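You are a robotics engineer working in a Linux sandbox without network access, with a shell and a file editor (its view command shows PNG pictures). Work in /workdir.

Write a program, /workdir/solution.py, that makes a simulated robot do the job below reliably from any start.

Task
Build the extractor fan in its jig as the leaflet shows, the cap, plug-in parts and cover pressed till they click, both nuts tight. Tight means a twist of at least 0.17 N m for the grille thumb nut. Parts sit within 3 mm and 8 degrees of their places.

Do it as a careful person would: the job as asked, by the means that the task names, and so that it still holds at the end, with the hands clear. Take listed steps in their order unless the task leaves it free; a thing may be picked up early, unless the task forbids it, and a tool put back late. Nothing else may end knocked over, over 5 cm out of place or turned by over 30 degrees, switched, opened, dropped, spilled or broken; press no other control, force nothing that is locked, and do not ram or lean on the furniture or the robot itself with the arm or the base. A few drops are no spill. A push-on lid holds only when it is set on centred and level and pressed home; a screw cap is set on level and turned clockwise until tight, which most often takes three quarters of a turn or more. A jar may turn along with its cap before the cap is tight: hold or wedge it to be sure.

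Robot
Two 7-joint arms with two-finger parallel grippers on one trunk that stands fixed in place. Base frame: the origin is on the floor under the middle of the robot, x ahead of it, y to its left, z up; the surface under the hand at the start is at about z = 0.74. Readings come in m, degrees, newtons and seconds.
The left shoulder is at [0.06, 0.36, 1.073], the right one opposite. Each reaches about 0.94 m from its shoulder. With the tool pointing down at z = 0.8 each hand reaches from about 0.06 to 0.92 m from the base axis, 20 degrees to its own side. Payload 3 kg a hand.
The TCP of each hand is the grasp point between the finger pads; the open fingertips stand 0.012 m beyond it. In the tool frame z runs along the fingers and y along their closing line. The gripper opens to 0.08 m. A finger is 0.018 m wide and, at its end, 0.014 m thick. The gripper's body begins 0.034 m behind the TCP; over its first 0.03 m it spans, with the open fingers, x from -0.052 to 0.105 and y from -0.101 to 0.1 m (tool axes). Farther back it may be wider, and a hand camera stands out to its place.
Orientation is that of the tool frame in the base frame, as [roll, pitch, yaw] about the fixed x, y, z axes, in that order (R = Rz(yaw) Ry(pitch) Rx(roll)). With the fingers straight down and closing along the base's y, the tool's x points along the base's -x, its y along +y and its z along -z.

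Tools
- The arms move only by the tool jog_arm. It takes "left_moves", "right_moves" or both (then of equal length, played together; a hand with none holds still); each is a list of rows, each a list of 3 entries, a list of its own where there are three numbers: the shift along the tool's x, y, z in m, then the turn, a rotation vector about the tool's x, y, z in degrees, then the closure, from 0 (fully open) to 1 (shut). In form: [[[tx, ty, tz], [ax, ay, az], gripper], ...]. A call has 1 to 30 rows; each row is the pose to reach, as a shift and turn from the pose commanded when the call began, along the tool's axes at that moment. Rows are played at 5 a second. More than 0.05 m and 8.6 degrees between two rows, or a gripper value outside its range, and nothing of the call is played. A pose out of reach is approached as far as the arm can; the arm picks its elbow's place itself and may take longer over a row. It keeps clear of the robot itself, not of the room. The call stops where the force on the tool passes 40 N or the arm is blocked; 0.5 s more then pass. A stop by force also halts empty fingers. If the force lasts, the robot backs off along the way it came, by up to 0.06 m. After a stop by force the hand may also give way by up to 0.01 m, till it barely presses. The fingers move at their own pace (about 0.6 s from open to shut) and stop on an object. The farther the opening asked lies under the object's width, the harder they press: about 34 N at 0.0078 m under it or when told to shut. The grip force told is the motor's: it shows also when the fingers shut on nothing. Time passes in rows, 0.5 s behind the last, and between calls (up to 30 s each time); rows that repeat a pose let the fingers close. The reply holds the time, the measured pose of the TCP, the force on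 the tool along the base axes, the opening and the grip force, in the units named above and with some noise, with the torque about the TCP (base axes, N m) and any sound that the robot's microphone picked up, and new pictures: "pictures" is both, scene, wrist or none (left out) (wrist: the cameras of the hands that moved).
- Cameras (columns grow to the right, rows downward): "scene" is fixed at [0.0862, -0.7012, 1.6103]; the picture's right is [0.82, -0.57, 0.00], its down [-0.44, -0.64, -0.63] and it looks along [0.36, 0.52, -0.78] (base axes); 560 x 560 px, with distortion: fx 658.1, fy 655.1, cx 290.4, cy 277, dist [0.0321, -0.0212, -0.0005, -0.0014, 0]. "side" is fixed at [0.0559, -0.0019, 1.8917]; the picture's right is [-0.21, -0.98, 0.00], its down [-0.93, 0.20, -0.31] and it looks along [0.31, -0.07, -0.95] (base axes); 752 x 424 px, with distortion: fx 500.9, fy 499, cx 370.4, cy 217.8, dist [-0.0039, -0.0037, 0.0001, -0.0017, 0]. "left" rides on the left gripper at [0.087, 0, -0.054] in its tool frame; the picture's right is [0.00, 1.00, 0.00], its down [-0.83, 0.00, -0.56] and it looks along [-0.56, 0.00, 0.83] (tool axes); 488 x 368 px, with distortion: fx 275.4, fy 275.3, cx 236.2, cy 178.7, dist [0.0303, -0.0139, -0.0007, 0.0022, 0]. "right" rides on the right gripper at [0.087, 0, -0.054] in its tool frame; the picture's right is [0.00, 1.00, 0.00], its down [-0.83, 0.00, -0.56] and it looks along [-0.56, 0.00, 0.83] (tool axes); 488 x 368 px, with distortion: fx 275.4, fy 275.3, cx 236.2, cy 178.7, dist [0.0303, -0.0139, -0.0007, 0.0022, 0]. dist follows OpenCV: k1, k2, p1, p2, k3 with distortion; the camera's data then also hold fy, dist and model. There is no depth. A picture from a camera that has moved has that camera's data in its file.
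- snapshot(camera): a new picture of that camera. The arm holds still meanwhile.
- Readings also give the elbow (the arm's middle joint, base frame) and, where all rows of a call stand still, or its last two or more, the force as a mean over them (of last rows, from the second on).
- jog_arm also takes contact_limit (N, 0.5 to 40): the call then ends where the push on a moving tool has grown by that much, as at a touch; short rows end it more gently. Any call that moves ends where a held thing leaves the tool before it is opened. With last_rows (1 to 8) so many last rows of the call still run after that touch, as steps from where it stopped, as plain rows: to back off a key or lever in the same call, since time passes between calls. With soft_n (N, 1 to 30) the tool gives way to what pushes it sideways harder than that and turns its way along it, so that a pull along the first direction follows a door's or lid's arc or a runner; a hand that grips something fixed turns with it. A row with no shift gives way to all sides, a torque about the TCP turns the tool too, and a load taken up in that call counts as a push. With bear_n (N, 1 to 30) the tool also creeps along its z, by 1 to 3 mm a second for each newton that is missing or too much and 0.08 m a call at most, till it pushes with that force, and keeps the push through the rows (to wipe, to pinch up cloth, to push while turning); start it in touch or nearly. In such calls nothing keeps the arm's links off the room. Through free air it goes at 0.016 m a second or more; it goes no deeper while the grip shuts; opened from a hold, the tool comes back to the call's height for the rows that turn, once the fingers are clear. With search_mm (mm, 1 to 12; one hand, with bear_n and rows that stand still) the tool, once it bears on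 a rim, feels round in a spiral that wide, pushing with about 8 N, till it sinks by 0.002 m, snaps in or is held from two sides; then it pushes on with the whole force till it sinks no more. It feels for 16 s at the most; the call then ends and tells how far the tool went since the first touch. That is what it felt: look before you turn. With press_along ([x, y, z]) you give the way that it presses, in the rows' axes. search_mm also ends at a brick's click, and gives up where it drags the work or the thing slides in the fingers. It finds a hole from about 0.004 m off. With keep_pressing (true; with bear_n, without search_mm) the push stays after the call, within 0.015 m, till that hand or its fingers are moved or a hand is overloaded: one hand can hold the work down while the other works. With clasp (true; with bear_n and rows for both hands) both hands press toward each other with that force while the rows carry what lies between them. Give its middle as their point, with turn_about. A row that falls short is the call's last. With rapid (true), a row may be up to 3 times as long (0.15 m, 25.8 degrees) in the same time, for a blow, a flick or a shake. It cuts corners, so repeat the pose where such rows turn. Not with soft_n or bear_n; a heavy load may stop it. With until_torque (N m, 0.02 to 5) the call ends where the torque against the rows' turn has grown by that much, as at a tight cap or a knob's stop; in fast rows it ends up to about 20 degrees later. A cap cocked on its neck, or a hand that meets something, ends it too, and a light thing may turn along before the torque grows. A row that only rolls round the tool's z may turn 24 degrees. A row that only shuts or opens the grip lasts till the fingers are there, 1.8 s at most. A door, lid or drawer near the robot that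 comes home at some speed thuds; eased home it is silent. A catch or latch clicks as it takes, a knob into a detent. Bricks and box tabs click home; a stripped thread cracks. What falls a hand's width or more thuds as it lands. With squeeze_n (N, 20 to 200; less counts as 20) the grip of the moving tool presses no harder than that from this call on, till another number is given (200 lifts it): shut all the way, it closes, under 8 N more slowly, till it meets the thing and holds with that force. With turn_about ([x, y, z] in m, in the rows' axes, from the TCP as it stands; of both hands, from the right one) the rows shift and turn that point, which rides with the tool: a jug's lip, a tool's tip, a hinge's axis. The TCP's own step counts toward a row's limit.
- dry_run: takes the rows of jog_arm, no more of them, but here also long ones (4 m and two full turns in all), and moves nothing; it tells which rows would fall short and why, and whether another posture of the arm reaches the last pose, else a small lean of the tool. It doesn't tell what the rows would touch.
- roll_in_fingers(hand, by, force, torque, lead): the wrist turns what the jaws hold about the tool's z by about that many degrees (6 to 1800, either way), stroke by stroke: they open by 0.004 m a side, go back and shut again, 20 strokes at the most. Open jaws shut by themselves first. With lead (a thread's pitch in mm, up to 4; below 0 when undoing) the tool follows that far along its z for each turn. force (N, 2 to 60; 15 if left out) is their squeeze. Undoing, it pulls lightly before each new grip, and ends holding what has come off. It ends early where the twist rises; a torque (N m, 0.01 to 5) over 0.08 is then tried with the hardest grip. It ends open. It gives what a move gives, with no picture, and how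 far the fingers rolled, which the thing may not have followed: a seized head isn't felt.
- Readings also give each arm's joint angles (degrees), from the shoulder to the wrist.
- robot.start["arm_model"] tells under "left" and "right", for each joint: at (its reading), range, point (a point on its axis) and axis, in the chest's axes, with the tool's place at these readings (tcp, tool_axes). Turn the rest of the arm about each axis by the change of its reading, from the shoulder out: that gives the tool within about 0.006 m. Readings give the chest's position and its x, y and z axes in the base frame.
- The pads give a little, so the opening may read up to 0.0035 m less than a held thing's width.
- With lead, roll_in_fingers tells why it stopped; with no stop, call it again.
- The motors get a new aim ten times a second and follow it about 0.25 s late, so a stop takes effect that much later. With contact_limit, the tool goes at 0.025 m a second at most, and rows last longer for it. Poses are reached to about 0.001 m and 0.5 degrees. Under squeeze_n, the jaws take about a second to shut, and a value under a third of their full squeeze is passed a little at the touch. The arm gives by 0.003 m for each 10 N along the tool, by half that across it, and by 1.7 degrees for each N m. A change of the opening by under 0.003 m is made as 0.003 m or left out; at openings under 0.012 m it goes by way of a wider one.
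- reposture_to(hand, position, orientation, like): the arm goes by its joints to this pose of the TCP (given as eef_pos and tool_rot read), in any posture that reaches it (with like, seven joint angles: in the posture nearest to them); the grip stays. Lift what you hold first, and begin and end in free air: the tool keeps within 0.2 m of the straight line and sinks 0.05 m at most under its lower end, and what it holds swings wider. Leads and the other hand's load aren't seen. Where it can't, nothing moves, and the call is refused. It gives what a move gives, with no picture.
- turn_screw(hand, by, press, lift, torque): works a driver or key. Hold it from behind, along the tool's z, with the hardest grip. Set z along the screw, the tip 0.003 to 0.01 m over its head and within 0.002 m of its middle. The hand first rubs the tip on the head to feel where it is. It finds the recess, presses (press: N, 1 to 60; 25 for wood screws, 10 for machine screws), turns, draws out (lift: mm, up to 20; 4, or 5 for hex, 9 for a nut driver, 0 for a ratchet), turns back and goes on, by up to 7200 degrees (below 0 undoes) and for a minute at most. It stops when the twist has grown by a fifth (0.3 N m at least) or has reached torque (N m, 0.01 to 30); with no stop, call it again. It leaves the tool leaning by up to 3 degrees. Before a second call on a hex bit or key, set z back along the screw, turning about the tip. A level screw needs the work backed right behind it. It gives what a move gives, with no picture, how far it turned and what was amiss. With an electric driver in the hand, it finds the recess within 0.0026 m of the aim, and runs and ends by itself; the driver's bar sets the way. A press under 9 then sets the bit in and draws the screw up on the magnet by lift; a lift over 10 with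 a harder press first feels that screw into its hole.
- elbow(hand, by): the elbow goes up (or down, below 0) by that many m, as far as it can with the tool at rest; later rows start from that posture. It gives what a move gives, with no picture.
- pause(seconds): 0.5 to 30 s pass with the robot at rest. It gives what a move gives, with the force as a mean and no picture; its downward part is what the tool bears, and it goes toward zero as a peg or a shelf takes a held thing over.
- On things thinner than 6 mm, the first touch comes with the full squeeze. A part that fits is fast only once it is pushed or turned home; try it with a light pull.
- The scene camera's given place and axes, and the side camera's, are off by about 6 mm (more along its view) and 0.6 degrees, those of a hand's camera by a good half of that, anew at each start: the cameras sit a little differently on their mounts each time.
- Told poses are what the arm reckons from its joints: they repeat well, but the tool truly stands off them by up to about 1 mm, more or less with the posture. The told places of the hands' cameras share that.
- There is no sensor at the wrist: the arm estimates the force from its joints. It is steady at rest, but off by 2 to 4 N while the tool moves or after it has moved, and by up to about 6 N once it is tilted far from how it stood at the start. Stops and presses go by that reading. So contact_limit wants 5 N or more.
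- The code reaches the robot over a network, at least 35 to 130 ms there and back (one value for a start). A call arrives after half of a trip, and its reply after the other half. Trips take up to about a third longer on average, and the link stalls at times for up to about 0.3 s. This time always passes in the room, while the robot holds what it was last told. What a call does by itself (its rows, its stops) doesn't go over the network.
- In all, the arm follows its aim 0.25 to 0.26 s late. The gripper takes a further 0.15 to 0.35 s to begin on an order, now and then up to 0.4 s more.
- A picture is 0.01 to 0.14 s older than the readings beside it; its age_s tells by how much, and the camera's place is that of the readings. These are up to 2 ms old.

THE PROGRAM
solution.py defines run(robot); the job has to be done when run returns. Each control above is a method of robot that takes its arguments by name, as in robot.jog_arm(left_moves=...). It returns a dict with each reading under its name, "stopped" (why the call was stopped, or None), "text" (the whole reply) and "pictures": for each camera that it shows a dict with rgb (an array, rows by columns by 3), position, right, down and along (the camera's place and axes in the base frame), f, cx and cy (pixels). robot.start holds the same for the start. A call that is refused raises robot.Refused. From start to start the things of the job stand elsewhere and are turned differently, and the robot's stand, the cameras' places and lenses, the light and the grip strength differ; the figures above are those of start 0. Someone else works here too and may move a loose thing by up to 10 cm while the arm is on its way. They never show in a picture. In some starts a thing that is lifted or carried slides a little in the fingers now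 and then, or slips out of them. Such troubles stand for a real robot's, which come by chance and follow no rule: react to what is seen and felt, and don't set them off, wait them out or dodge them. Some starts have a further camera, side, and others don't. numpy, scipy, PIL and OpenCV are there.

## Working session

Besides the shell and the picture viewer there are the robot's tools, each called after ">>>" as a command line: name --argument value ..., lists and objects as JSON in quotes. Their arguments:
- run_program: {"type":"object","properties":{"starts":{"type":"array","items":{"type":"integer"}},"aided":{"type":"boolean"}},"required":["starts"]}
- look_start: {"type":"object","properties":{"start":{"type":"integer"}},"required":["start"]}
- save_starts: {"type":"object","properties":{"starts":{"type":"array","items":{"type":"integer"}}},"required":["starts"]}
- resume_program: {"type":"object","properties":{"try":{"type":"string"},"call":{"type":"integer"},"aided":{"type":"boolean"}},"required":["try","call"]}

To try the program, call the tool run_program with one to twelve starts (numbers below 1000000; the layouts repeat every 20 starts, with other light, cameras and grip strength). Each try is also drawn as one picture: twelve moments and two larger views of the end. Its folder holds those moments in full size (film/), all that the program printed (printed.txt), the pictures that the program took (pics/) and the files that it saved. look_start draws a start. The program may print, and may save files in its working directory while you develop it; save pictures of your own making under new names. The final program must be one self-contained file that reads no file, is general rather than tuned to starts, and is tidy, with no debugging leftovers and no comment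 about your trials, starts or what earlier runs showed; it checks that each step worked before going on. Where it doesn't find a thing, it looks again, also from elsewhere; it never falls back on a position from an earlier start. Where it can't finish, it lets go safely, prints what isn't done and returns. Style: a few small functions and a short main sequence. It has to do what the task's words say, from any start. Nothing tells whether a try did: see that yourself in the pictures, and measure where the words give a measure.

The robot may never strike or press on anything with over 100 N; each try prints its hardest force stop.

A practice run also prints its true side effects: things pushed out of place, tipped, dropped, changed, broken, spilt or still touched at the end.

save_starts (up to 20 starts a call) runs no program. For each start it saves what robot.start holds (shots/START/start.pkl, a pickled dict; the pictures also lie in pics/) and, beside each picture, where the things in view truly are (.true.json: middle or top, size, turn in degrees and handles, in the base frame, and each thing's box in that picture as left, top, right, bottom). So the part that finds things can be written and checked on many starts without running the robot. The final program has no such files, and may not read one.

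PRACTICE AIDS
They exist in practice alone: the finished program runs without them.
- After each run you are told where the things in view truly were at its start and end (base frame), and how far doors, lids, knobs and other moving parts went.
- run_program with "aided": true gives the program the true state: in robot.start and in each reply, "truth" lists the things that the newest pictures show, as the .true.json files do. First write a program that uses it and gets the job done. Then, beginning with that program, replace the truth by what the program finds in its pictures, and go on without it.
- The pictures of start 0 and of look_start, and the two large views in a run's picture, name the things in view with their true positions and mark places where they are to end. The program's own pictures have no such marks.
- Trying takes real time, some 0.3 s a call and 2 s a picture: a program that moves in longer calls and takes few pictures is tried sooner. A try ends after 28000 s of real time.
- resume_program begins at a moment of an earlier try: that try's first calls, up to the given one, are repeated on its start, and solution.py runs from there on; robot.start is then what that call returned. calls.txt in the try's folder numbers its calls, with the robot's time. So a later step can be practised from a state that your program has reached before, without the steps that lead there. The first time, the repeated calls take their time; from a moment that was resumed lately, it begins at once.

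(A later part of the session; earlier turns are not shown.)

```bash
cd /workdir && cat src/c_vision.py src/d_search.py
```

```text
# ---------------------------------------------------------------- pictures

class View:
    """A picture from a hand camera, with the hand's pose at that moment."""

    def __init__(self, picture, arm):
        self.arm, self.tool = arm, arm.pose
        self.screens = [(arm.pose, fingers(arm.width))]  # bodies that stand before what is looked at
        self.told = shift(*picture["position"])
        self.told[:3, :3] = Rotation.from_matrix(np.c_[picture["right"], picture["down"], picture["along"]]).as_matrix()
        self.focal = np.array([picture["f"], picture.get("fy", picture["f"])])
        self.centre = np.array([picture["cx"], picture["cy"]])
        self.distortion = picture.get("dist", [0] * 5)
        self.image = cv2.GaussianBlur(picture["rgb"].astype("f4"), (0, 0), 0.7)
        self.size = np.array(self.image.shape[1::-1])

    @property
    def camera(self):
        return self.told @ self.arm.mount

    def project(self, local):
        """Pixels of points given in the camera's own frame."""
        x, y = np.moveaxis(local[..., :2] / np.maximum(local[..., 2:], 0.01), -1, 0)
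        k1, k2, p1, p2, k3 = self.distortion
        r = np.minimum(x * x + y * y, 1.5)
        gain = 1 + r * (k1 + r * (k2 + r * k3)) + 2 * (p1 * np.clip(y, -1, 1) + p2 * np.clip(x, -1, 1))
        return self.centre + self.focal * np.stack([x * gain + p2 * r, y * gain + p1 * r], -1)

    def pixels(self, points):
        return self.project(carry(inv(self.camera), points))

    def mask(self, T, shapes, corner=(0, 0), size=None):
        """The pixels that the shapes cover, in the whole picture or in a window of it."""
        mask = np.zeros((self.size if size is None else size)[::-1], "u1")
        for shape in shapes:
            outline = np.clip(self.pixels(carry(T, shape.points)) - corner, -9999, 9999)
            cv2.fillConvexPoly(mask, cv2.convexHull(np.int32(outline * 16)), 1, shift=4)
        return mask > 0

    def sample(self, image, points):
        """Values of an image of this view at a grid of places; NaN outside the picture."""
        at = self.pixels(points).astype("f4")
        return cv2.remap(image, at[..., 0], at[..., 1], cv2.INTER_LINEAR, borderValue=(np.nan,) * 4)

    def features(self):
        """Per pixel: how surely it isn't teal table, its log red and blue tint, its log brightness."""
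        r, g, b = np.moveaxis(self.image, 2, 0)
        teal = (g - r > 0.15 * g + 3) & (np.abs(b - 0.88 * g) < 0.15 * g)
        red, blue, green = (np.median(v[teal]) for v in (r / (g + 1), b / (g + 1), g))
        around = cv2.medianBlur(g.astype("u1"), 31)
        sign = np.max([r - g * (1 + red) / 2 + 3, np.abs(b - g * blue) - 0.14 * g - 3, np.minimum(0.45 * around, 0.33 * green) - g], 0)
        low, high = cv2.erode(sign, np.ones((5, 5))), cv2.dilate(sign, np.ones((5, 5)))
        sign -= (low < 0) * np.maximum(0.4 * high + 0.6 * low, 0)  # puts a blurred edge back in its place
        solid = np.clip(0.5 + sign / (4 + 0.08 * g), 0, 1)
        out = np.dstack([solid, np.log((r + 4) / (g + 4)), np.log((b + 4) / (g + 4)), np.log((g + 4) / green)])
        for body in self.screens:
            out[self.mask(*body)] = np.nan
        return out.astype("f4")


def outline_marks(view, bodies):
    """Points along the visible outlines of bodies, each a (pose in the camera's frame, shapes).

    A row holds the body's number, the point in the body's frame, the outward normal in the
    picture, the tone and a weight, by which small pieces count too. A later body hides an earlier one.
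    """
    pieces = []
    for number, (T, shapes) in enumerate(bodies):
        for shape in shapes:
            local = carry(T, shape.points)
            if not np.ptp(shape.points[:, 2]) and local[0] @ T[:3, 2] * shape.facing > 0:
                continue
            depth = np.maximum(local[:, 2], 0.01)
            flat = local[:, :2] / depth[:, None] * view.focal
            hull = cv2.convexHull(flat.astype("f4"), returnPoints=False)[:, 0]
            sides = np.roll(flat[hull], -1, 0) - flat[hull]
            lengths = norm(sides, axis=1) + 1e-9
            normals = sides[:, ::-1] * [1, -1] / lengths[:, None]
            pieces.append(((number, shape.layer), shape, hull, flat[hull], sides, lengths, normals, depth))
    rows = [np.zeros((0, 8))]
    for piece in pieces:
        rank, shape, hull, corners, sides, lengths, normals, depth = piece
        if shape.tone is UNSEEN:
            continue
        run = np.r_[0, np.cumsum(lengths)]
        along = np.arange(1.5, run[-1], max(3.0, run[-1] / 400))
        side = np.searchsorted(run, along) - 1
        t = (along - run[side]) / lengths[side]
        at = corners[side] + t[:, None] * sides[side]
        shown = (np.abs(at + view.centre - view.size / 2) < view.size / 2 - 8).all(1)
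        for other in pieces:
            if other is not piece and other[0] >= rank:
                shown &= (at @ other[6].T - (other[3] * other[6]).sum(1)).max(1) > 2
        a, b = hull[side], np.roll(hull, -1)[side]
        t = (t * depth[a] / (t * depth[a] + (1 - t) * depth[b]))[:, None]
        points = shape.points[a] * (1 - t) + shape.points[b] * t
        each = np.ones_like(t)
        rows.append(np.c_[each * rank[0], points, normals[side], each * shape.tone, each * 25 / max(shown.sum(), 25)][shown])
    return np.concatenate(rows)


def mark_pixels(view, bodies, marks):
    T = np.array([T for T, _ in bodies])[marks[:, 0].astype(int)]
    return view.project(np.einsum("nij,nj->ni", T[:, :3, :3], marks[:, 1:4]) + T[:, :3, 3])


def nearest_edges(view, at, marks, reach):
    """For each mark, the pixel of the best edge within reach along its normal, and a weight."""
    if not len(marks):
        return at, np.zeros(0)
    normals, tone = marks[:, 4:6], marks[:, 6:7]
    steps = np.arange(-reach - 1, reach + 1.1, 0.5)
    profile = 0
    for k in (-1, 0, 1):
        line = (at + k * normals[:, ::-1] * [1, -1])[:, None] + steps[:, None] * normals[:, None]
        profile += cv2.remap(view.image, line.astype("f4"), None, cv2.INTER_CUBIC, borderMode=cv2.BORDER_REPLICATE) / 3
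    drop = profile[:, :-2] - profile[:, 2:]
    drop = np.where(tone == DIFFERS, np.sqrt((drop ** 2).mean(2)), tone * drop[..., 1:].mean(2))
    before, here, after, steps = drop[:, :-2], drop[:, 1:-1], drop[:, 2:], steps[2:-2]
    peaks = here * ((here >= before) & (here > after))
    best = np.arange(len(at)), np.argmax(peaks * np.exp(-0.5 * (steps / reach) ** 2), 1)
    bend = np.minimum(before[best] - 2 * here[best] + after[best], -1e-6)
    offset = steps[best[1]] + np.clip(0.25 * (before[best] - after[best]) / bend, -0.25, 0.25)
    return at + offset[:, None] * normals, np.clip((peaks[best] - 1.5) / 5, 0, 1)


def fit_outlines(scenes, spread, reaches=(8, 5, 3, 2, 2)):
    """Finds the x, near zero within its spread, at which scenes(x) lie best on the pictures' edges.

    scenes(x) gives (view, bodies) pairs. Returns x and each body's share of outline on an edge.
    """
    spread = np.array(spread, float)
    free = np.diag(spread)[spread > 0]
    x = np.zeros(len(spread))
    for reach in reaches:
        found = []
        for view, bodies in scenes(x):
            marks = outline_marks(view, bodies)
            found.append((marks, *nearest_edges(view, mark_pixels(view, bodies, marks), marks, reach)))

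        def misses(x):
            return np.concatenate([((mark_pixels(view, bodies, marks) - edges) * marks[:, 4:6]).sum(1)
                                   for (view, bodies), (marks, edges, _) in zip(scenes(x), found)])

        strength, miss = np.concatenate([f[2] for f in found]), misses(x)
        slope = np.stack([(misses(x + 0.01 * f) - miss) / 0.01 for f in free], 1)
        step = np.zeros(len(free))
        for scale in np.geomspace(reach, max(0.5, reach / 5), 8):
            weighted = slope.T * strength / (1 + ((miss + slope @ step) / scale) ** 2) ** 2
            step = -np.linalg.solve(weighted @ slope + np.eye(len(free)), weighted @ miss + x[spread > 0] / spread[spread > 0])
        x += step @ free
    hit = (np.abs(misses(x)) < 1.2) & (strength > 0.2)
    owner, weight = np.concatenate([f[0] for f in found])[:, [0, 7]].T
    return x, [weight[hit & (owner == k)].sum() / max(10, weight[owner == k].sum()) for k in range(len(bodies))]


def best_fit(scenes, spread, starts):
    """The best of the first body's outline fits from several starts. The first start wins close calls."""
    fits = []
    for start in starts:
        x, hits = fit_outlines(lambda x: scenes(start + x), spread, (4, 3, 2, 2))
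        fits.append((hits[0] - 0.1 * bool(fits), start + x, hits[0]))
    return max(fits, key=lambda fit: fit[0])[1:]


def seen_from(view, bodies, mount=np.zeros(6)):
    """The scene of a view: the bodies, given in the base frame, and the screens before them."""
    back = inv(view.camera @ nudged(np.eye(4), mount))
    return view, [(back @ T, shapes) for T, shapes in [*bodies, *view.screens]]


# ---------------------------------------------------------------- finding things

CELL = 2 * MM
GRID = np.stack(np.meshgrid(np.arange(0, 1.3, CELL), np.arange(-0.9, 0.9, CELL)), -1)


def cells(points):
    """Column and row in the maps of the table."""
    return (np.asarray(points)[..., :2] - GRID[0, 0]) / CELL


def value_at(maps, points):
    column, row = np.clip(cells(points).round().astype(int), 0, np.array(GRID.shape[1::-1]) - 1).T
    return maps[..., row, column]


def paint(canvas, points, value):
    cv2.fillConvexPoly(canvas, cv2.convexHull(np.int32(cells(points) * 16)), value, shift=4)
    return canvas


def footprint(points, margin=0):
    """A map of the places under a convex solid, and so many cells round it."""
    return grown(paint(np.zeros(GRID.shape[:2], "u1"), points, 1), margin) > 0


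def grown(image, radius):
    return cv2.dilate(image, cv2.getStructuringElement(cv2.MORPH_ELLIPSE, (2 * round(radius) + 1,) * 2))


def level_maps(views, images, height):
    """The images as they show the level at that height, from above."""
    points = np.dstack([GRID, np.full(GRID.shape[:2], height)])
    return np.array([view.sample(image, points) for view, image in zip(views, images)])


def spot_housing(views):
    """The rough pose of the housing, by matching its pattern of light and dark from above."""
    maps = level_maps(views, [view.features()[..., 3] for view in views], TABLE + PLATE)
    light = np.nansum(np.clip(maps, -1, 1), 0) / np.maximum(np.isfinite(maps).sum(0), 1)
    light = cv2.resize(light.astype("f4"), None, fx=0.5, fy=0.5, interpolation=cv2.INTER_AREA)
    matches = []
    for yaw in range(0, 360, 4):
        pattern = np.zeros((140, 140), "f4")
        for shape in HOUSING[:-2]:
            paint(pattern, carry(pose([*GRID[0, 0] + 69.5 * CELL, 0], yaw=yaw), shape.points), max(shape.tone, 0))
        pattern = cv2.resize(pattern, (70, 70), interpolation=cv2.INTER_AREA)
        _, score, _, corner = cv2.minMaxLoc(cv2.matchTemplate(light, pattern - pattern.mean(), cv2.TM_CCORR))
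        matches.append((score, yaw, corner))
    _, yaw, corner = max(matches)
    return pose([*GRID[0, 0] + (2 * np.array(corner) + 69.5) * CELL, TABLE + PLATE], yaw=yaw)


def carve(views, features, height):
    """Maps of where every view sees something at that height, and of the table's extent."""
    maps = level_maps(views, [f[..., 0] for f in features], height)
    count = np.isfinite(maps).sum(0)
    lowest = np.sort(np.nan_to_num(maps, nan=1), 0)
    solid = np.where(count > 3, (lowest[0] + lowest[1]) / 2, lowest[0]) > 0.5
    _, labels, stats, _ = cv2.connectedComponentsWithStats(cv2.erode(np.uint8(~solid), np.ones((5, 5))))
    table = footprint(GRID[labels == 1 + np.argmax(stats[1:, 4])])
    return solid & (count > 1) & (grown(np.uint8(~table), 5) == 0), table


def patches(solid):
    """The places covered by each connected patch of a map, the largest first."""
    solid = cv2.morphologyEx(np.uint8(solid), cv2.MORPH_OPEN, np.ones((3, 3)))
    _, labels, stats, _ = cv2.connectedComponentsWithStats(solid)
    return [GRID[labels == k] for k in 1 + np.argsort(-stats[1:, 4])]


def spot_leaflet(edge):
    """The leaflet's pose, from the longest straight line among places at the near edges of things."""
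    def densest(values, width):
        low = np.sort(values)
        low = low[np.argmax(np.searchsorted(low, low + width) - np.arange(len(low)))]
        return (values >= low) & (values < low + width)

    fronts = []
    for yaw in np.arange(-60, 60, 0.25):
        local = edge @ pose(yaw=yaw)[:2, :2]
        line = local[densest(local[:, 0], 4 * MM)]
        fronts.append((yaw, line[densest(line[:, 1], 0.43)]))
    yaw, front = max(fronts, key=lambda f: len(f[1]))
    if len(front) < 80:
        raise Setback("the leaflet was not made out")
    return pose(yaw=yaw) @ shift(front[:, 0].min(), (front[:, 1].min() + front[:, 1].max()) / 2, TABLE)


def tint_miss(colour, light, own_colour, own_light):
    deeper = np.clip(colour @ own_colour / (own_colour @ own_colour), 1, 2)  # colours are deeper from near by
    errors = np.abs([*colour - deeper * own_colour, (light - own_light) * (norm(own_colour) < 0.5)])
    return norm(np.maximum(errors - [0.15, 0.15, 0.4], 0) * [1, 1, 0.3])


def likeness(thing, views, features):
    """How well a thing's silhouette and tint agree with the views: about 1 at best."""
    inner, outer = [np.zeros((0, 4))], [np.zeros(0)]
    for view, feature in zip(views, features):
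        at = view.pixels(carry(thing.pose, thing.kind.points))
        low, high = np.clip([at.min(0) - 8, at.max(0) + 9], 0, view.size).astype(int)
        if (high - low > 12).all():
            window = feature[low[1]:high[1], low[0]:high[0]]
            inside = view.mask(*thing.body, low, high - low)
            band = (grown(np.uint8(inside), 4) > 0) & ~inside
            inner.append(window[inside & np.isfinite(window[..., 0])])
            outer.append(window[band & np.isfinite(window[..., 0]), 0])
    inner, outer = np.concatenate(inner), np.concatenate(outer)
    if inner[:, 0].sum() < 20:
        return -1
    solid = inner[inner[:, 0] >= inner[:, 0].mean() - 1e-6, 1:]
    light = np.median(solid[:, 2])
    colour = np.median(solid[solid[:, 2] >= light, :2], 0)
    miss = min(tint_miss(colour, light, tint[:2], tint[2]) for tint in np.atleast_2d(thing.kind.tint))
    return inner[:, 0].mean() - outer.sum() / max(len(outer), 20) - miss


def settled(thing, views, features):
    """The thing shifted and turned to where it is most like the views, and that likeness."""
    def trial(x):
        return moved(thing, [x[0], x[1], 0, 0, 0, x[2] * thing.directed])

    steps = np.r_[np.diag([4 * MM, 4 * MM, 8]), np.zeros((1, 3))]
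    best = minimize(lambda x: -likeness(trial(x), views, features), np.zeros(3), method="Nelder-Mead",
                    options={"initial_simplex": steps, "maxfev": 50})
    return trial(best.x), -best.fun


def guesses(kind, pitch, spot, step):
    """Things of that kind that rest at the spot with that pitch, turned by steps."""
    turns = range(0, 180 if kind.period else 360 if pitch == 90 else 1, step)
    return [resting(kind, pose(pitch=pitch, yaw=yaw), spot) for yaw in turns]


def best_guess(kind, pitch, spots, views, features):
    """The likeliest thing of that kind and pitch near one of the spots, and its likeness."""
    things = [thing for spot in spots for thing in guesses(kind, pitch, spot, 5 if kind in (GRILLE, COVER) else 15)]
    score, thing = max(((likeness(thing, views, features), thing) for thing in things), key=lambda r: r[0])
    return settled(thing, views, features) if score > 0.15 else (thing, score)


def name_parts(found, wanted, views, features, doubts, thorough):
    """Matches the patches to the wanted kinds. A kind counts for less at a place where it is among the doubts.

    A thorough search takes weaker matches, and looks all over patches that may have run together.
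    """
    things, scores = {}, np.zeros((len(found), len(wanted)))
    for (k, patch), kind in product(enumerate(found), set(wanted)):
        columns = [other is kind for other in wanted]
        spots = [patch.mean(0), *patch[thorough & ~(cells(patch).round() % 4).any(1)]]
        for rank, pitch in enumerate(kind.rests[:2]):
            fill = len(patch) * CELL ** 2 / np.prod(np.ptp(carry(pose(pitch=pitch), kind.points), axis=0)[:2])
            if fill > 0.2 and (thorough or fill < 2.5):
                thing, score = best_guess(kind, pitch, spots, views, features)
                trust = 0.5 ** sum(doubt.kind is kind and norm(doubt.middle - thing.middle) < 0.02 for doubt in doubts)
                score = trust * (score - 0.3 - rank * (0.05 if kind.lettered else 0.12))
                if score > max(scores[k, columns].max(), 0 if thorough else 0.15):
                    things[k, kind], scores[k, columns] = thing, score
    return [things[k, wanted[n]] for k, n in zip(*linear_sum_assignment(-scores ** 2)) if scores[k, n]]


def lettering(view, thing):
    """The contrast of the writing on a thing's top face: under 1 where there is only the picture's grain."""
    a, b, height = thing.kind.size
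    x, y = np.meshgrid(np.linspace(-0.3, 0.3, 24) * a, np.linspace(-0.33, 0.33, 24) * b)
    face = view.sample(view.image, carry(thing.pose, np.dstack([x, y, 0 * x + height])))[..., :2].mean(2)
    return 4 * (face - face.mean(0) - face.mean(1, keepdims=True) + face.mean()).std() / np.sqrt(face.mean() + 40)
```

```bash
cd /workdir && cat src/e_arm.py src/f_room.py src/g_looking.py
```

```text
# ---------------------------------------------------------------- the arms

class Arm:
    def __init__(self, robot, side):
        self.robot, self.side, self.reply = robot, side, robot.start
        self.sign = 1 if side == "left" else -1
        self.shoulder = np.add(robot.start["chest position"], robot.start["arm_model"][side]["point"][1])
        self.home = tool((0.45, 0.54 * self.sign, TABLE + 0.36))
        self.mount = np.eye(4)  # corrects the told pose of its camera
        self.aim, self.opening = self.pose, self.width  # as last commanded
        self.held = None  # a Thing, posed in the tool's frame
        self.pitch = 0  # of the hand when it took that
        self.clicked = False

    @property
    def pose(self):
        return pose(self.reply[f"{self.side}_eef_pos"], *self.reply[f"{self.side}_tool_rot"])

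    @property
    def width(self):
        return self.reply[f"{self.side}_width"]

    @property
    def joints(self):
        return self.reply[f"{self.side}_joint angles"]

    def bulk(self, T, opening):
        """Points of the hand and the wrist at that pose and opening."""
        wrist = pose(yaw=heading(carry(inv(T), self.shoulder)))
        return carry(T, np.r_[hand_points(round(opening, 3)), carry(wrist, WRIST)])

    def twist(self, T, near=0):
        """About how far the last joint stands from the middle of its range at that pose."""
        return near + wrap(yaw_of(T) - heading(T[:3, 3] - self.shoulder) + 45 * self.sign - near)

    def ease(self, T):
        """1 if the pose is well within the arm's reach and the wrist's range, under 0 if outside."""
        span = carry(inv(T), self.shoulder) + [0, 0, 0.207]
        reach = np.hypot(span[2], norm(span[:2]) - 0.088)
        return min(1, (0.712 - reach) / 0.07, (reach - 0.24) / 0.1, (155 - abs(self.twist(T))) / 35)

    @property
    def tangled(self):
        """True if the elbow or the wrist has wandered far from its usual posture."""
        return abs(self.joints[2]) > 50 or (abs(self.joints[4]) > 90 and self.joints[5] < 0)

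    def path(self, goal, step=0.045, turn=8, start=None):
        """Poses on the way to the goal. They swing round the shoulder and keep the wrist in its range."""
        start = self.aim if start is None else start
        near = np.clip(self.sign * (self.joints[4] + self.joints[6] + 45), -25, 25)
        a, b = start[:3, 3] - self.shoulder, goal[:3, 3] - self.shoulder
        swing, spin = heading(b) - heading(a), wrap(yaw_of(goal) - yaw_of(start))
        if abs(spin) > 15 or abs(swing) > 20:
            spin = swing + self.twist(goal) - self.twist(start, near)
        lean = rotation_vector(pose(yaw=-spin) @ goal @ inv(start))
        outward = carry(pose(yaw=-swing), b) - a
        length = np.hypot(norm(outward), np.radians(swing) * max(norm(a[:2]), norm(b[:2])))
        count = int(max(length / step, (abs(spin) + norm(lean)) / turn)) + 1
        poses = []
        for t in np.arange(1, count + 1) / count:
            poses.append(pose(yaw=t * spin) @ nudged(start, np.r_[0, 0, 0, t * lean]))
            poses[-1][:3, 3] = self.shoulder + carry(pose(yaw=t * swing), a + t * outward)
        return poses

    def crossing(self, start, goal, step=0.045, turn=8):
        """Poses on the way across the table. A leaning hand is righted to turn, or its wrist may wind into a dead end."""
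        turning = abs(wrap(yaw_of(goal) - yaw_of(start))) > 20
        poses = [start]
        for T in [tool(end[:3, 3], yaw_of(end)) for end in (start, goal) if turning] + [goal]:
            poses += self.path(T, step, turn, poses[-1])
        return poses[1:]

    def rows(self, poses):
        """The poses as the robot takes them. Their rotation vectors run on beyond a half turn."""
        rows, turn = [], np.zeros(3)
        for T in inv(self.aim) @ np.array(poses):
            short = rotation_vector(T)
            turn = min(short, short * (1 - 360 / (norm(short) + 1e-9)), key=lambda v: norm(v - turn))
            rows.append([T[:3, 3].round(6).tolist(), turn.round(4).tolist(), float(np.clip(1 - self.opening / 0.08, 0, 1))])
        return {f"{self.side}_moves": rows}

    def reaches(self, goals):
        """Asks the robot whether the hand gets to each goal in turn, by way of points over them."""
        poses = [raised(self.aim, TABLE + 0.14)]
        for goal in goals:
            over = raised(goal, TABLE + 0.14)
            poses += [*self.crossing(poses[-1], over, 0.15, 60), goal, over]
        try:
            return "every row is in reach" in self.robot.dry_run(**self.rows(poses))["text"]
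        except self.robot.Refused:
            return False

    def untangle(self):
        """Rises as far as it can, and goes home by its joints, into the posture that it had at the start."""
        self.aim = self.pose
        self.play(self.path(raised(self.aim, self.home[2, 3])))
        with suppress(self.robot.Refused):
            self.take_in(self.robot.reposture_to(hand=self.side, position=self.home[:3, 3].tolist(), orientation=[180, 0, 180],
                                                 like=list(self.robot.start[f"{self.side}_joint angles"])))
        self.aim = self.pose

    def take_in(self, reply):
        """Keeps a reply's readings. True if its call ran to the end."""
        self.reply = reply
        self.clicked |= any(line.startswith("heard") and "snap" in line for line in reply["text"].splitlines())
        if "now the measured one" in reply["text"]:
            self.aim = self.pose
        if self.held and (self.width < 0.5 * min(self.held.kind.grip[1] * MM, *self.held.kind.size) or "left the tool" in reply["text"]):
            name, self.held = self.held.kind.name, None
            raise Setback(f"the {name} slipped out of the fingers")
        return not reply["stopped"] and "leant on" not in reply["text"]

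    def play(self, poses, **options):
        for k in range(0, len(poses), 20):
            reply = self.robot.jog_arm(**self.rows(poses[k:k + 20]), **options)
            self.aim = poses[k:k + 20][-1]
            if not self.take_in(reply):
                return False
        return True

    def go(self, goal, step=0.045):
        self.follow(self.path(goal, step))

    def follow(self, poses):
        """Moves through free air. Any gap between aim and hand that has crept in is worked off."""
        goal = poses[-1]
        if not self.play(poses):
            self.aim = self.pose
            raise Setback(f"the {self.side} hand was stopped on its way")
        miss = np.r_[(self.pose - goal)[:3, 3], rotation_vector(self.pose @ inv(goal))]
        self.aim = nudged(goal, miss * (0.25 if norm(miss[:3]) < 2 * MM and norm(miss[3:]) < 1.5 else 1))
        if norm(miss[:3]) > 0.02 or norm(miss[3:]) > 6:
            raise Setback(f"the {self.side} hand fell short")

    def level_aim(self):
        """After a touch or a push, the command lies at the hand's height."""
        self.aim = shift(z=(self.pose - self.aim)[2, 3]) @ self.aim

    def feel(self, goal, step=0.004):
        """Moves slowly down to the goal. True if it touched something on the way."""
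        touched = not self.play(self.path(goal, step), contact_limit=6)
        if touched:
            self.level_aim()
        return touched

    def stay(self, rows, **options):
        return self.play([self.aim] * rows, **options)

    def bear(self, force):
        """Pushes down with that force until the hand sinks no more."""
        for _ in range(5):
            before = self.pose[2, 3]
            self.stay(8, bear_n=force)
            if before - self.pose[2, 3] < 0.5 * MM:
                break

    def search(self, force):
        """Feels round for the hole on whose rim the held part stands, and pushes it in."""
        self.stay(3, bear_n=force, search_mm=4)
        self.ease_off()
        self.aim = self.pose

    def ease_off(self):
        self.stay(8, bear_n=1)
        self.level_aim()

    def shove(self):
        """Pushes down slowly, up to the arm's own force stop."""
        self.ease_off()
        self.play(self.path(shift(z=-0.02) @ self.aim, 0.002))

    def set_fingers(self, opening):
        self.opening = opening
        self.stay(3)

    def view(self):
        self.stay(1, pictures="wrist")
        return View(self.reply["pictures"][self.side], self)


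# ---------------------------------------------------------------- what is known of the room

MARGINS = MM * np.array([3, 6, 10, 16])

HOVER = 0.045  # from so far over a grasp the hand has a near look

# An arm, the hand's pose at the table, its opening there, any poses that it must reach next, and what else speaks for it.
Plan = namedtuple("Plan", "arm at opening then bonus", defaults=[(), 0])


def carried_turn(plan):
    """How far the wrist would turn with a part in the hand."""
    ends = [plan.arm.aim] if plan.arm.held else plan.then
    return np.ptp([plan.arm.twist(T) for T in (plan.at, *ends)])


class Room:
    def __init__(self, robot):
        self.arms = [Arm(robot, "right"), Arm(robot, "left")]
        self.housing = self.leaflet = self.extent = None
        self.loose, self.clutter = [], []
        self.doubts, self.tried = [], []  # Things that a near look did not bear out; Plans that came to nothing
        self.fitted = []  # Things, posed in the housing's frame
        self.offsets = cycle((0, 0.04, -0.04, 0.08))  # of the places from which the table is looked over

    def fan(self, T):
        """The bodies of the fan as far as it is built, with its housing at T."""
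        parts = [(T @ thing.pose, unseen(thing.kind.shapes) if thing.pose[2, 3] < 0 else thing.kind.shapes) for thing in self.fitted]
        return [(T, HOUSING), *parts, (T, STUD_TIPS)]

    def fixtures(self):
        return [(self.housing, JIG), *self.fan(self.housing), (self.leaflet, LEAFLET)]

    def features(self, view, *things):
        """The view's features where neither jig nor leaflet fill it, and where those things should be."""
        features = view.features()
        fixed, spared = (np.any([view.mask(*body) for body in bodies], 0) for bodies in (self.fixtures(), [thing.body for thing in things]))
        features[fixed & ~spared] = np.nan
        return features

    def relief(self, without=None):
        """The height of what stands at each place of the table's map; zero where it is bare."""
        if self.leaflet is None:
            return np.full(GRID.shape[:2], TABLE + 0.27, "f4")
        bodies = self.fixtures() + [thing.body for thing in self.loose if thing is not without]
        solids = [carry(T, shape.points) for T, shapes in bodies for shape in shapes] + self.clutter
        relief = np.zeros(GRID.shape[:2], "f4")
        for points in sorted(solids, key=lambda p: p[:, 2].max()):
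            paint(relief, points, points[:, 2].max())
        return relief

    def space(self, relief):
        """How much room there is round each place: the table's edge wants most, low things least."""
        return CELL * np.minimum.reduce([cv2.distanceTransform(np.uint8(free), cv2.DIST_L2, 5) + lead / CELL for free, lead in (
            (relief == 0, 0.03), (relief < TABLE + 0.05, 0), (self.extent, -0.03))])

    def judge(self, without=None, sweep=(0, 0, 0)):
        """A function that rates plans by the arm's ease and by the room left to the hand, all along
        its sweep, and to its camera's view. It gives 0 for a plan that won't do."""
        relief = self.relief(without)
        steps = np.linspace((0, 0), sweep[:2], int(norm(sweep) / 0.004) + 1) / CELL
        relief = np.max([np.roll(relief, -step.round().astype(int), (1, 0)) for step in steps], 0)
        floors = np.array([np.maximum(grown(relief, margin / CELL) + margin, TABLE + 0.5 * MM) for margin in MARGINS])

        def rate(plan):
            ease = min(plan.arm.ease(T) for T in (plan.at, *plan.then))
            if ease <= 0 or any(plan.arm is old.arm and alike(plan.at, old.at) for old in self.tried):
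                return 0
            line_of_sight = np.linspace(plan.at[:3, 3], carry(plan.at, LENS) + [0, 0, HOVER], 16)[3:]
            room = np.mean(overlap(floors, np.r_[plan.arm.bulk(plan.at, plan.opening), line_of_sight]) < 0)
            return room and min(ease, room) + 0.1 * (ease + room)

        return rate

    def choose(self, plans, without=None, sweep=(0, 0, 0)):
        """The best of the plans that the robot says it can reach, if any will do. Short turns are preferred."""
        rated = [(rating + plan.bonus - carried_turn(plan) / 1500, plan) for rating, plan in zip(map(self.judge(without, sweep), plans), plans) if rating]
        for _, plan in sorted(rated, key=lambda r: -r[0])[:30]:
            self.make_way(plan.arm)
            if plan.arm.tangled and not plan.arm.held:
                self.park(plan.arm)
            if plan.arm.reaches([plan.at, *plan.then]):
                return plan
        return None

    def free_spots(self, arm, count=60):
        """Places on the table with much room round them, within the arm's reach and not far from its hand."""
        spots = GRID[::12, ::12].reshape(-1, 2)
        far = norm(spots - arm.shoulder[:2], axis=1)
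        worth = np.minimum(value_at(self.space(self.relief()), spots), 0.13) - 0.15 * norm(spots - arm.pose[:2, 3], axis=1)
        return spots[np.argsort(-worth + (far < 0.45) + (far > 0.66))[:count]]

    def route(self, arm, goal):
        """Takes the hand up, over all that lies between, and down to the goal."""
        floor = np.maximum(grown(self.relief(), MARGINS[-1] / CELL), TABLE + 0.025) + 0.02
        load = carry(arm.held.pose, arm.held.kind.points) if arm.held else np.zeros((0, 3))
        height = max(T[2, 3] + overlap(floor, np.r_[arm.bulk(T, max(arm.width, arm.opening)), carry(T, load)])
                     for T in [arm.aim, *arm.crossing(arm.aim, goal, 0.01, 5)])
        if height > arm.aim[2, 3]:
            arm.go(raised(arm.aim, height))
        arm.follow(arm.crossing(arm.aim, raised(goal, height)))
        if height > goal[2, 3]:
            arm.go(goal)

    def park(self, arm):
        """Takes the hand home, and there eases the arm's posture if need be."""
        if not alike(arm.pose, arm.home):
            with suppress(Setback):
                self.route(arm, arm.home)
            if not alike(arm.pose, arm.home) or arm.tangled or abs(arm.joints[2]) > 25:
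                arm.untangle()

    def make_way(self, arm):
        self.park(self.arms[arm is self.arms[0]])

    def travel(self, arm, goal):
        self.make_way(arm)
        self.route(arm, goal)


def overlap(floor, points):
    """How far the points must rise to clear a map of heights, or each of several."""
    return (value_at(floor, points) - points[:, 2]).max(-1)


# ---------------------------------------------------------------- looking

def look_over(room):
    """Views of the table from all round, each time from other places."""
    views, offset = [], next(room.offsets)
    for arm in room.arms:
        for x, y, yaw in ((0.6, 0.15, 0), (0.36, 0.1, 0), (0.36, 0.38, 0), (0.56, 0.46, 90), (0.78, 0.38, 179), (0.78, 0.1, 179)):
            room.travel(arm, tool((x, arm.sign * (y + offset), TABLE + 0.41), -arm.sign * yaw, 18) @ shift(*-LENS))
            views.append(arm.view())
    return views


def look_round_housing(room, arm):
    """Near views of the housing, from the sides where the hand has room."""
    views = []
    for distance, yaw, pitch in ((0.22, 170, 30), (0.2, 135, 0), (0.2, 90, -15), (0.2, 45, 0), (0.2, 0, 0), (0.2, -50, 0)):
        T = tool(room.housing[:3, 3], -arm.sign * yaw, pitch) @ shift(*-LENS - distance * np.array([-0.56, 0, 0.83]))
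        if room.choose([Plan(arm, T, 0.08)]):
            room.travel(arm, T)
            views.append(arm.view())
    return views


def calibrate(room, arm, views):
    """Fits the housing's pose and the mount of the arm's camera to all its views at once."""
    views = [view for view in views if view.arm is arm]
    x, hits = fit_outlines(lambda x: [seen_from(view, [(nudged(room.housing, x), HOUSING)], x[6:]) for view in views],
                           [0.004, 0.004, 0, 0, 0, 2, 0.003, 0.003, 0.007, 0.3, 0.3, 0.3], (14, 10, 7, 5, 3, 2, 2))
    if hits[0] < 0.6:
        raise Setback("the housing was not made out")
    room.housing, arm.mount = nudged(room.housing, x), arm.mount @ nudged(np.eye(4), x[6:])


def map_table(room, views):
    """Maps the table's extent and the leaflet. Returns a map of what else stands on the table."""
    solid, room.extent = carve(views, [view.features() for view in views], TABLE + 9 * MM)
    jig = footprint(carry(room.housing, JIG[0].points), 3)
    room.leaflet = spot_leaflet(GRID[solid & ~np.roll(solid, 1, 1) & ~jig])
    hidden = level_maps(views, [grown(np.float32(view.mask(room.leaflet, LEAFLET)), 7) for view in views], TABLE + 9 * MM)
    return solid & ~jig & ((hidden == 0).sum(0) > 1)


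def take_stock(room, views):
    """Names what lies on the table; whatever else stands there is kept clear of."""
    solid, features = map_table(room, views), [room.features(view) for view in views]
    room.loose, wanted = [], [kind for kind, _ in STEPS[len(room.fitted):]]
    for thorough in (False, True):
        for thing in name_parts(patches(solid), wanted, views, features, room.doubts, thorough):
            room.loose.append(thing)
            wanted.remove(thing.kind)
            solid &= ~footprint(carry(thing.pose, thing.kind.points), 4)
    room.clutter = [np.c_[patch, np.full(len(patch), TABLE + 0.03)] for patch in patches(solid) if len(patch) > 40]


def survey(room):
    take_stock(room, look_over(room))


def first_survey(room):
    views = look_over(room)
    room.housing = spot_housing(views)
    for arm in room.arms:
        calibrate(room, arm, views)
    map_table(room, views)
    for arm in room.arms[::-1]:
        calibrate(room, arm, views + look_round_housing(room, arm))
    take_stock(room, views)


def outlined(guess, view, features):
    """How strongly the view bears a guess out once its outlines are fitted, and the guess as fitted."""
    starts = 3 * MM * np.r_[np.zeros((1, 6)), np.eye(6)[:2], -np.eye(6)[:2]]
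    x, hits = best_fit(lambda x: [seen_from(view, [moved(guess, x).body])], [0.001, 0.001, 0, 0, 0, 3 * guess.directed], starts)
    thing = moved(guess, x)
    pieces = outline_marks(*seen_from(view, [thing.body]))[:, 7].sum() / 25
    return (hits - 0.55) * max(pieces, 1) + max(likeness(thing, [view], [features]), 0.15) / 2, thing


def sight(room, arm, thing):
    """Measures a thing on the table from near by, and checks what it is and which way up it rests. Returns the view."""
    view, kind = arm.view(), thing.kind
    nearest_first = sorted(room.loose, key=lambda other: norm(other.middle - view.camera[:3, 3]))
    view.screens += [(other.pose, unseen(other.kind.shapes)) for other in nearest_first[:nearest_first.index(thing)]]
    features = room.features(view, thing)
    near, score = settled(thing, [view], [features])
    fits = [outlined(guess, view, features) for guess in (thing, near)]
    if score < 0.65 or not kind.period:
        others = [guess for other in [kind, *LOOKALIKES.get(kind, [])] for pitch in other.rests
                  for guess in guesses(other, pitch, thing.middle, 30)]
        others += [settled(guess, [view], [features])[0] for guess in others]
        fits += [(score - 0.1, guess) for score, guess in (outlined(guess, view, features) for guess in others)]
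    score, best = max(fits, key=lambda fit: fit[0])
    if score < -0.05 or best.kind is not kind:
        room.doubts.append(thing)
        raise Setback(f"the {kind.name} is not where it was")
    thing.pose = best.pose
    return view


def measure_held(arm, view, spread, starts):
    """Fits the pose of the part between the fingers, from several shifts and turns along the tool's axes."""
    held = arm.held
    x, _ = best_fit(lambda x: [seen_from(view, [(view.tool @ nudged(np.eye(4), x) @ held.pose, held.kind.shapes)])],
                    [*spread, 0, 0, 2 * bool(held.kind.period)], np.array(starts))
    held.pose = nudged(np.eye(4), x) @ held.pose


def measure_grip(arm, play):
    """Measures how the part sits between the fingers, which may have shifted it by so much, while it still rests on the table."""
    measure_held(arm, arm.view(), [0.001, 0.0003, 0], [(x * play, 0, 0, 0, 0, 0) for x in (0, 0.5, -0.5, 1, -1)])


def measure_over_seat(room, arm):
    """Measures the part in the fingers and the housing under it in one picture. A part may have slid down, the grille also turned."""
    view, turns = arm.view(), arm.held.kind is GRILLE
    starts = product((0, 3, 6, -3), sorted(range(-12, 13), key=abs) if turns else [0])
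    measure_held(arm, view, [0.001 * turns, 0.0002, 0.002], [(0, 0, z * MM, 0, 0, yaw) for z, yaw in starts])
    part = view.tool @ arm.held.pose, unseen(arm.held.kind.shapes)
    x, _ = fit_outlines(lambda x: [seen_from(view, [*room.fan(nudged(room.housing, x)), part])], [0.001, 0.001, 0, 0, 0, 0.5])
    room.housing = nudged(room.housing, x)
```

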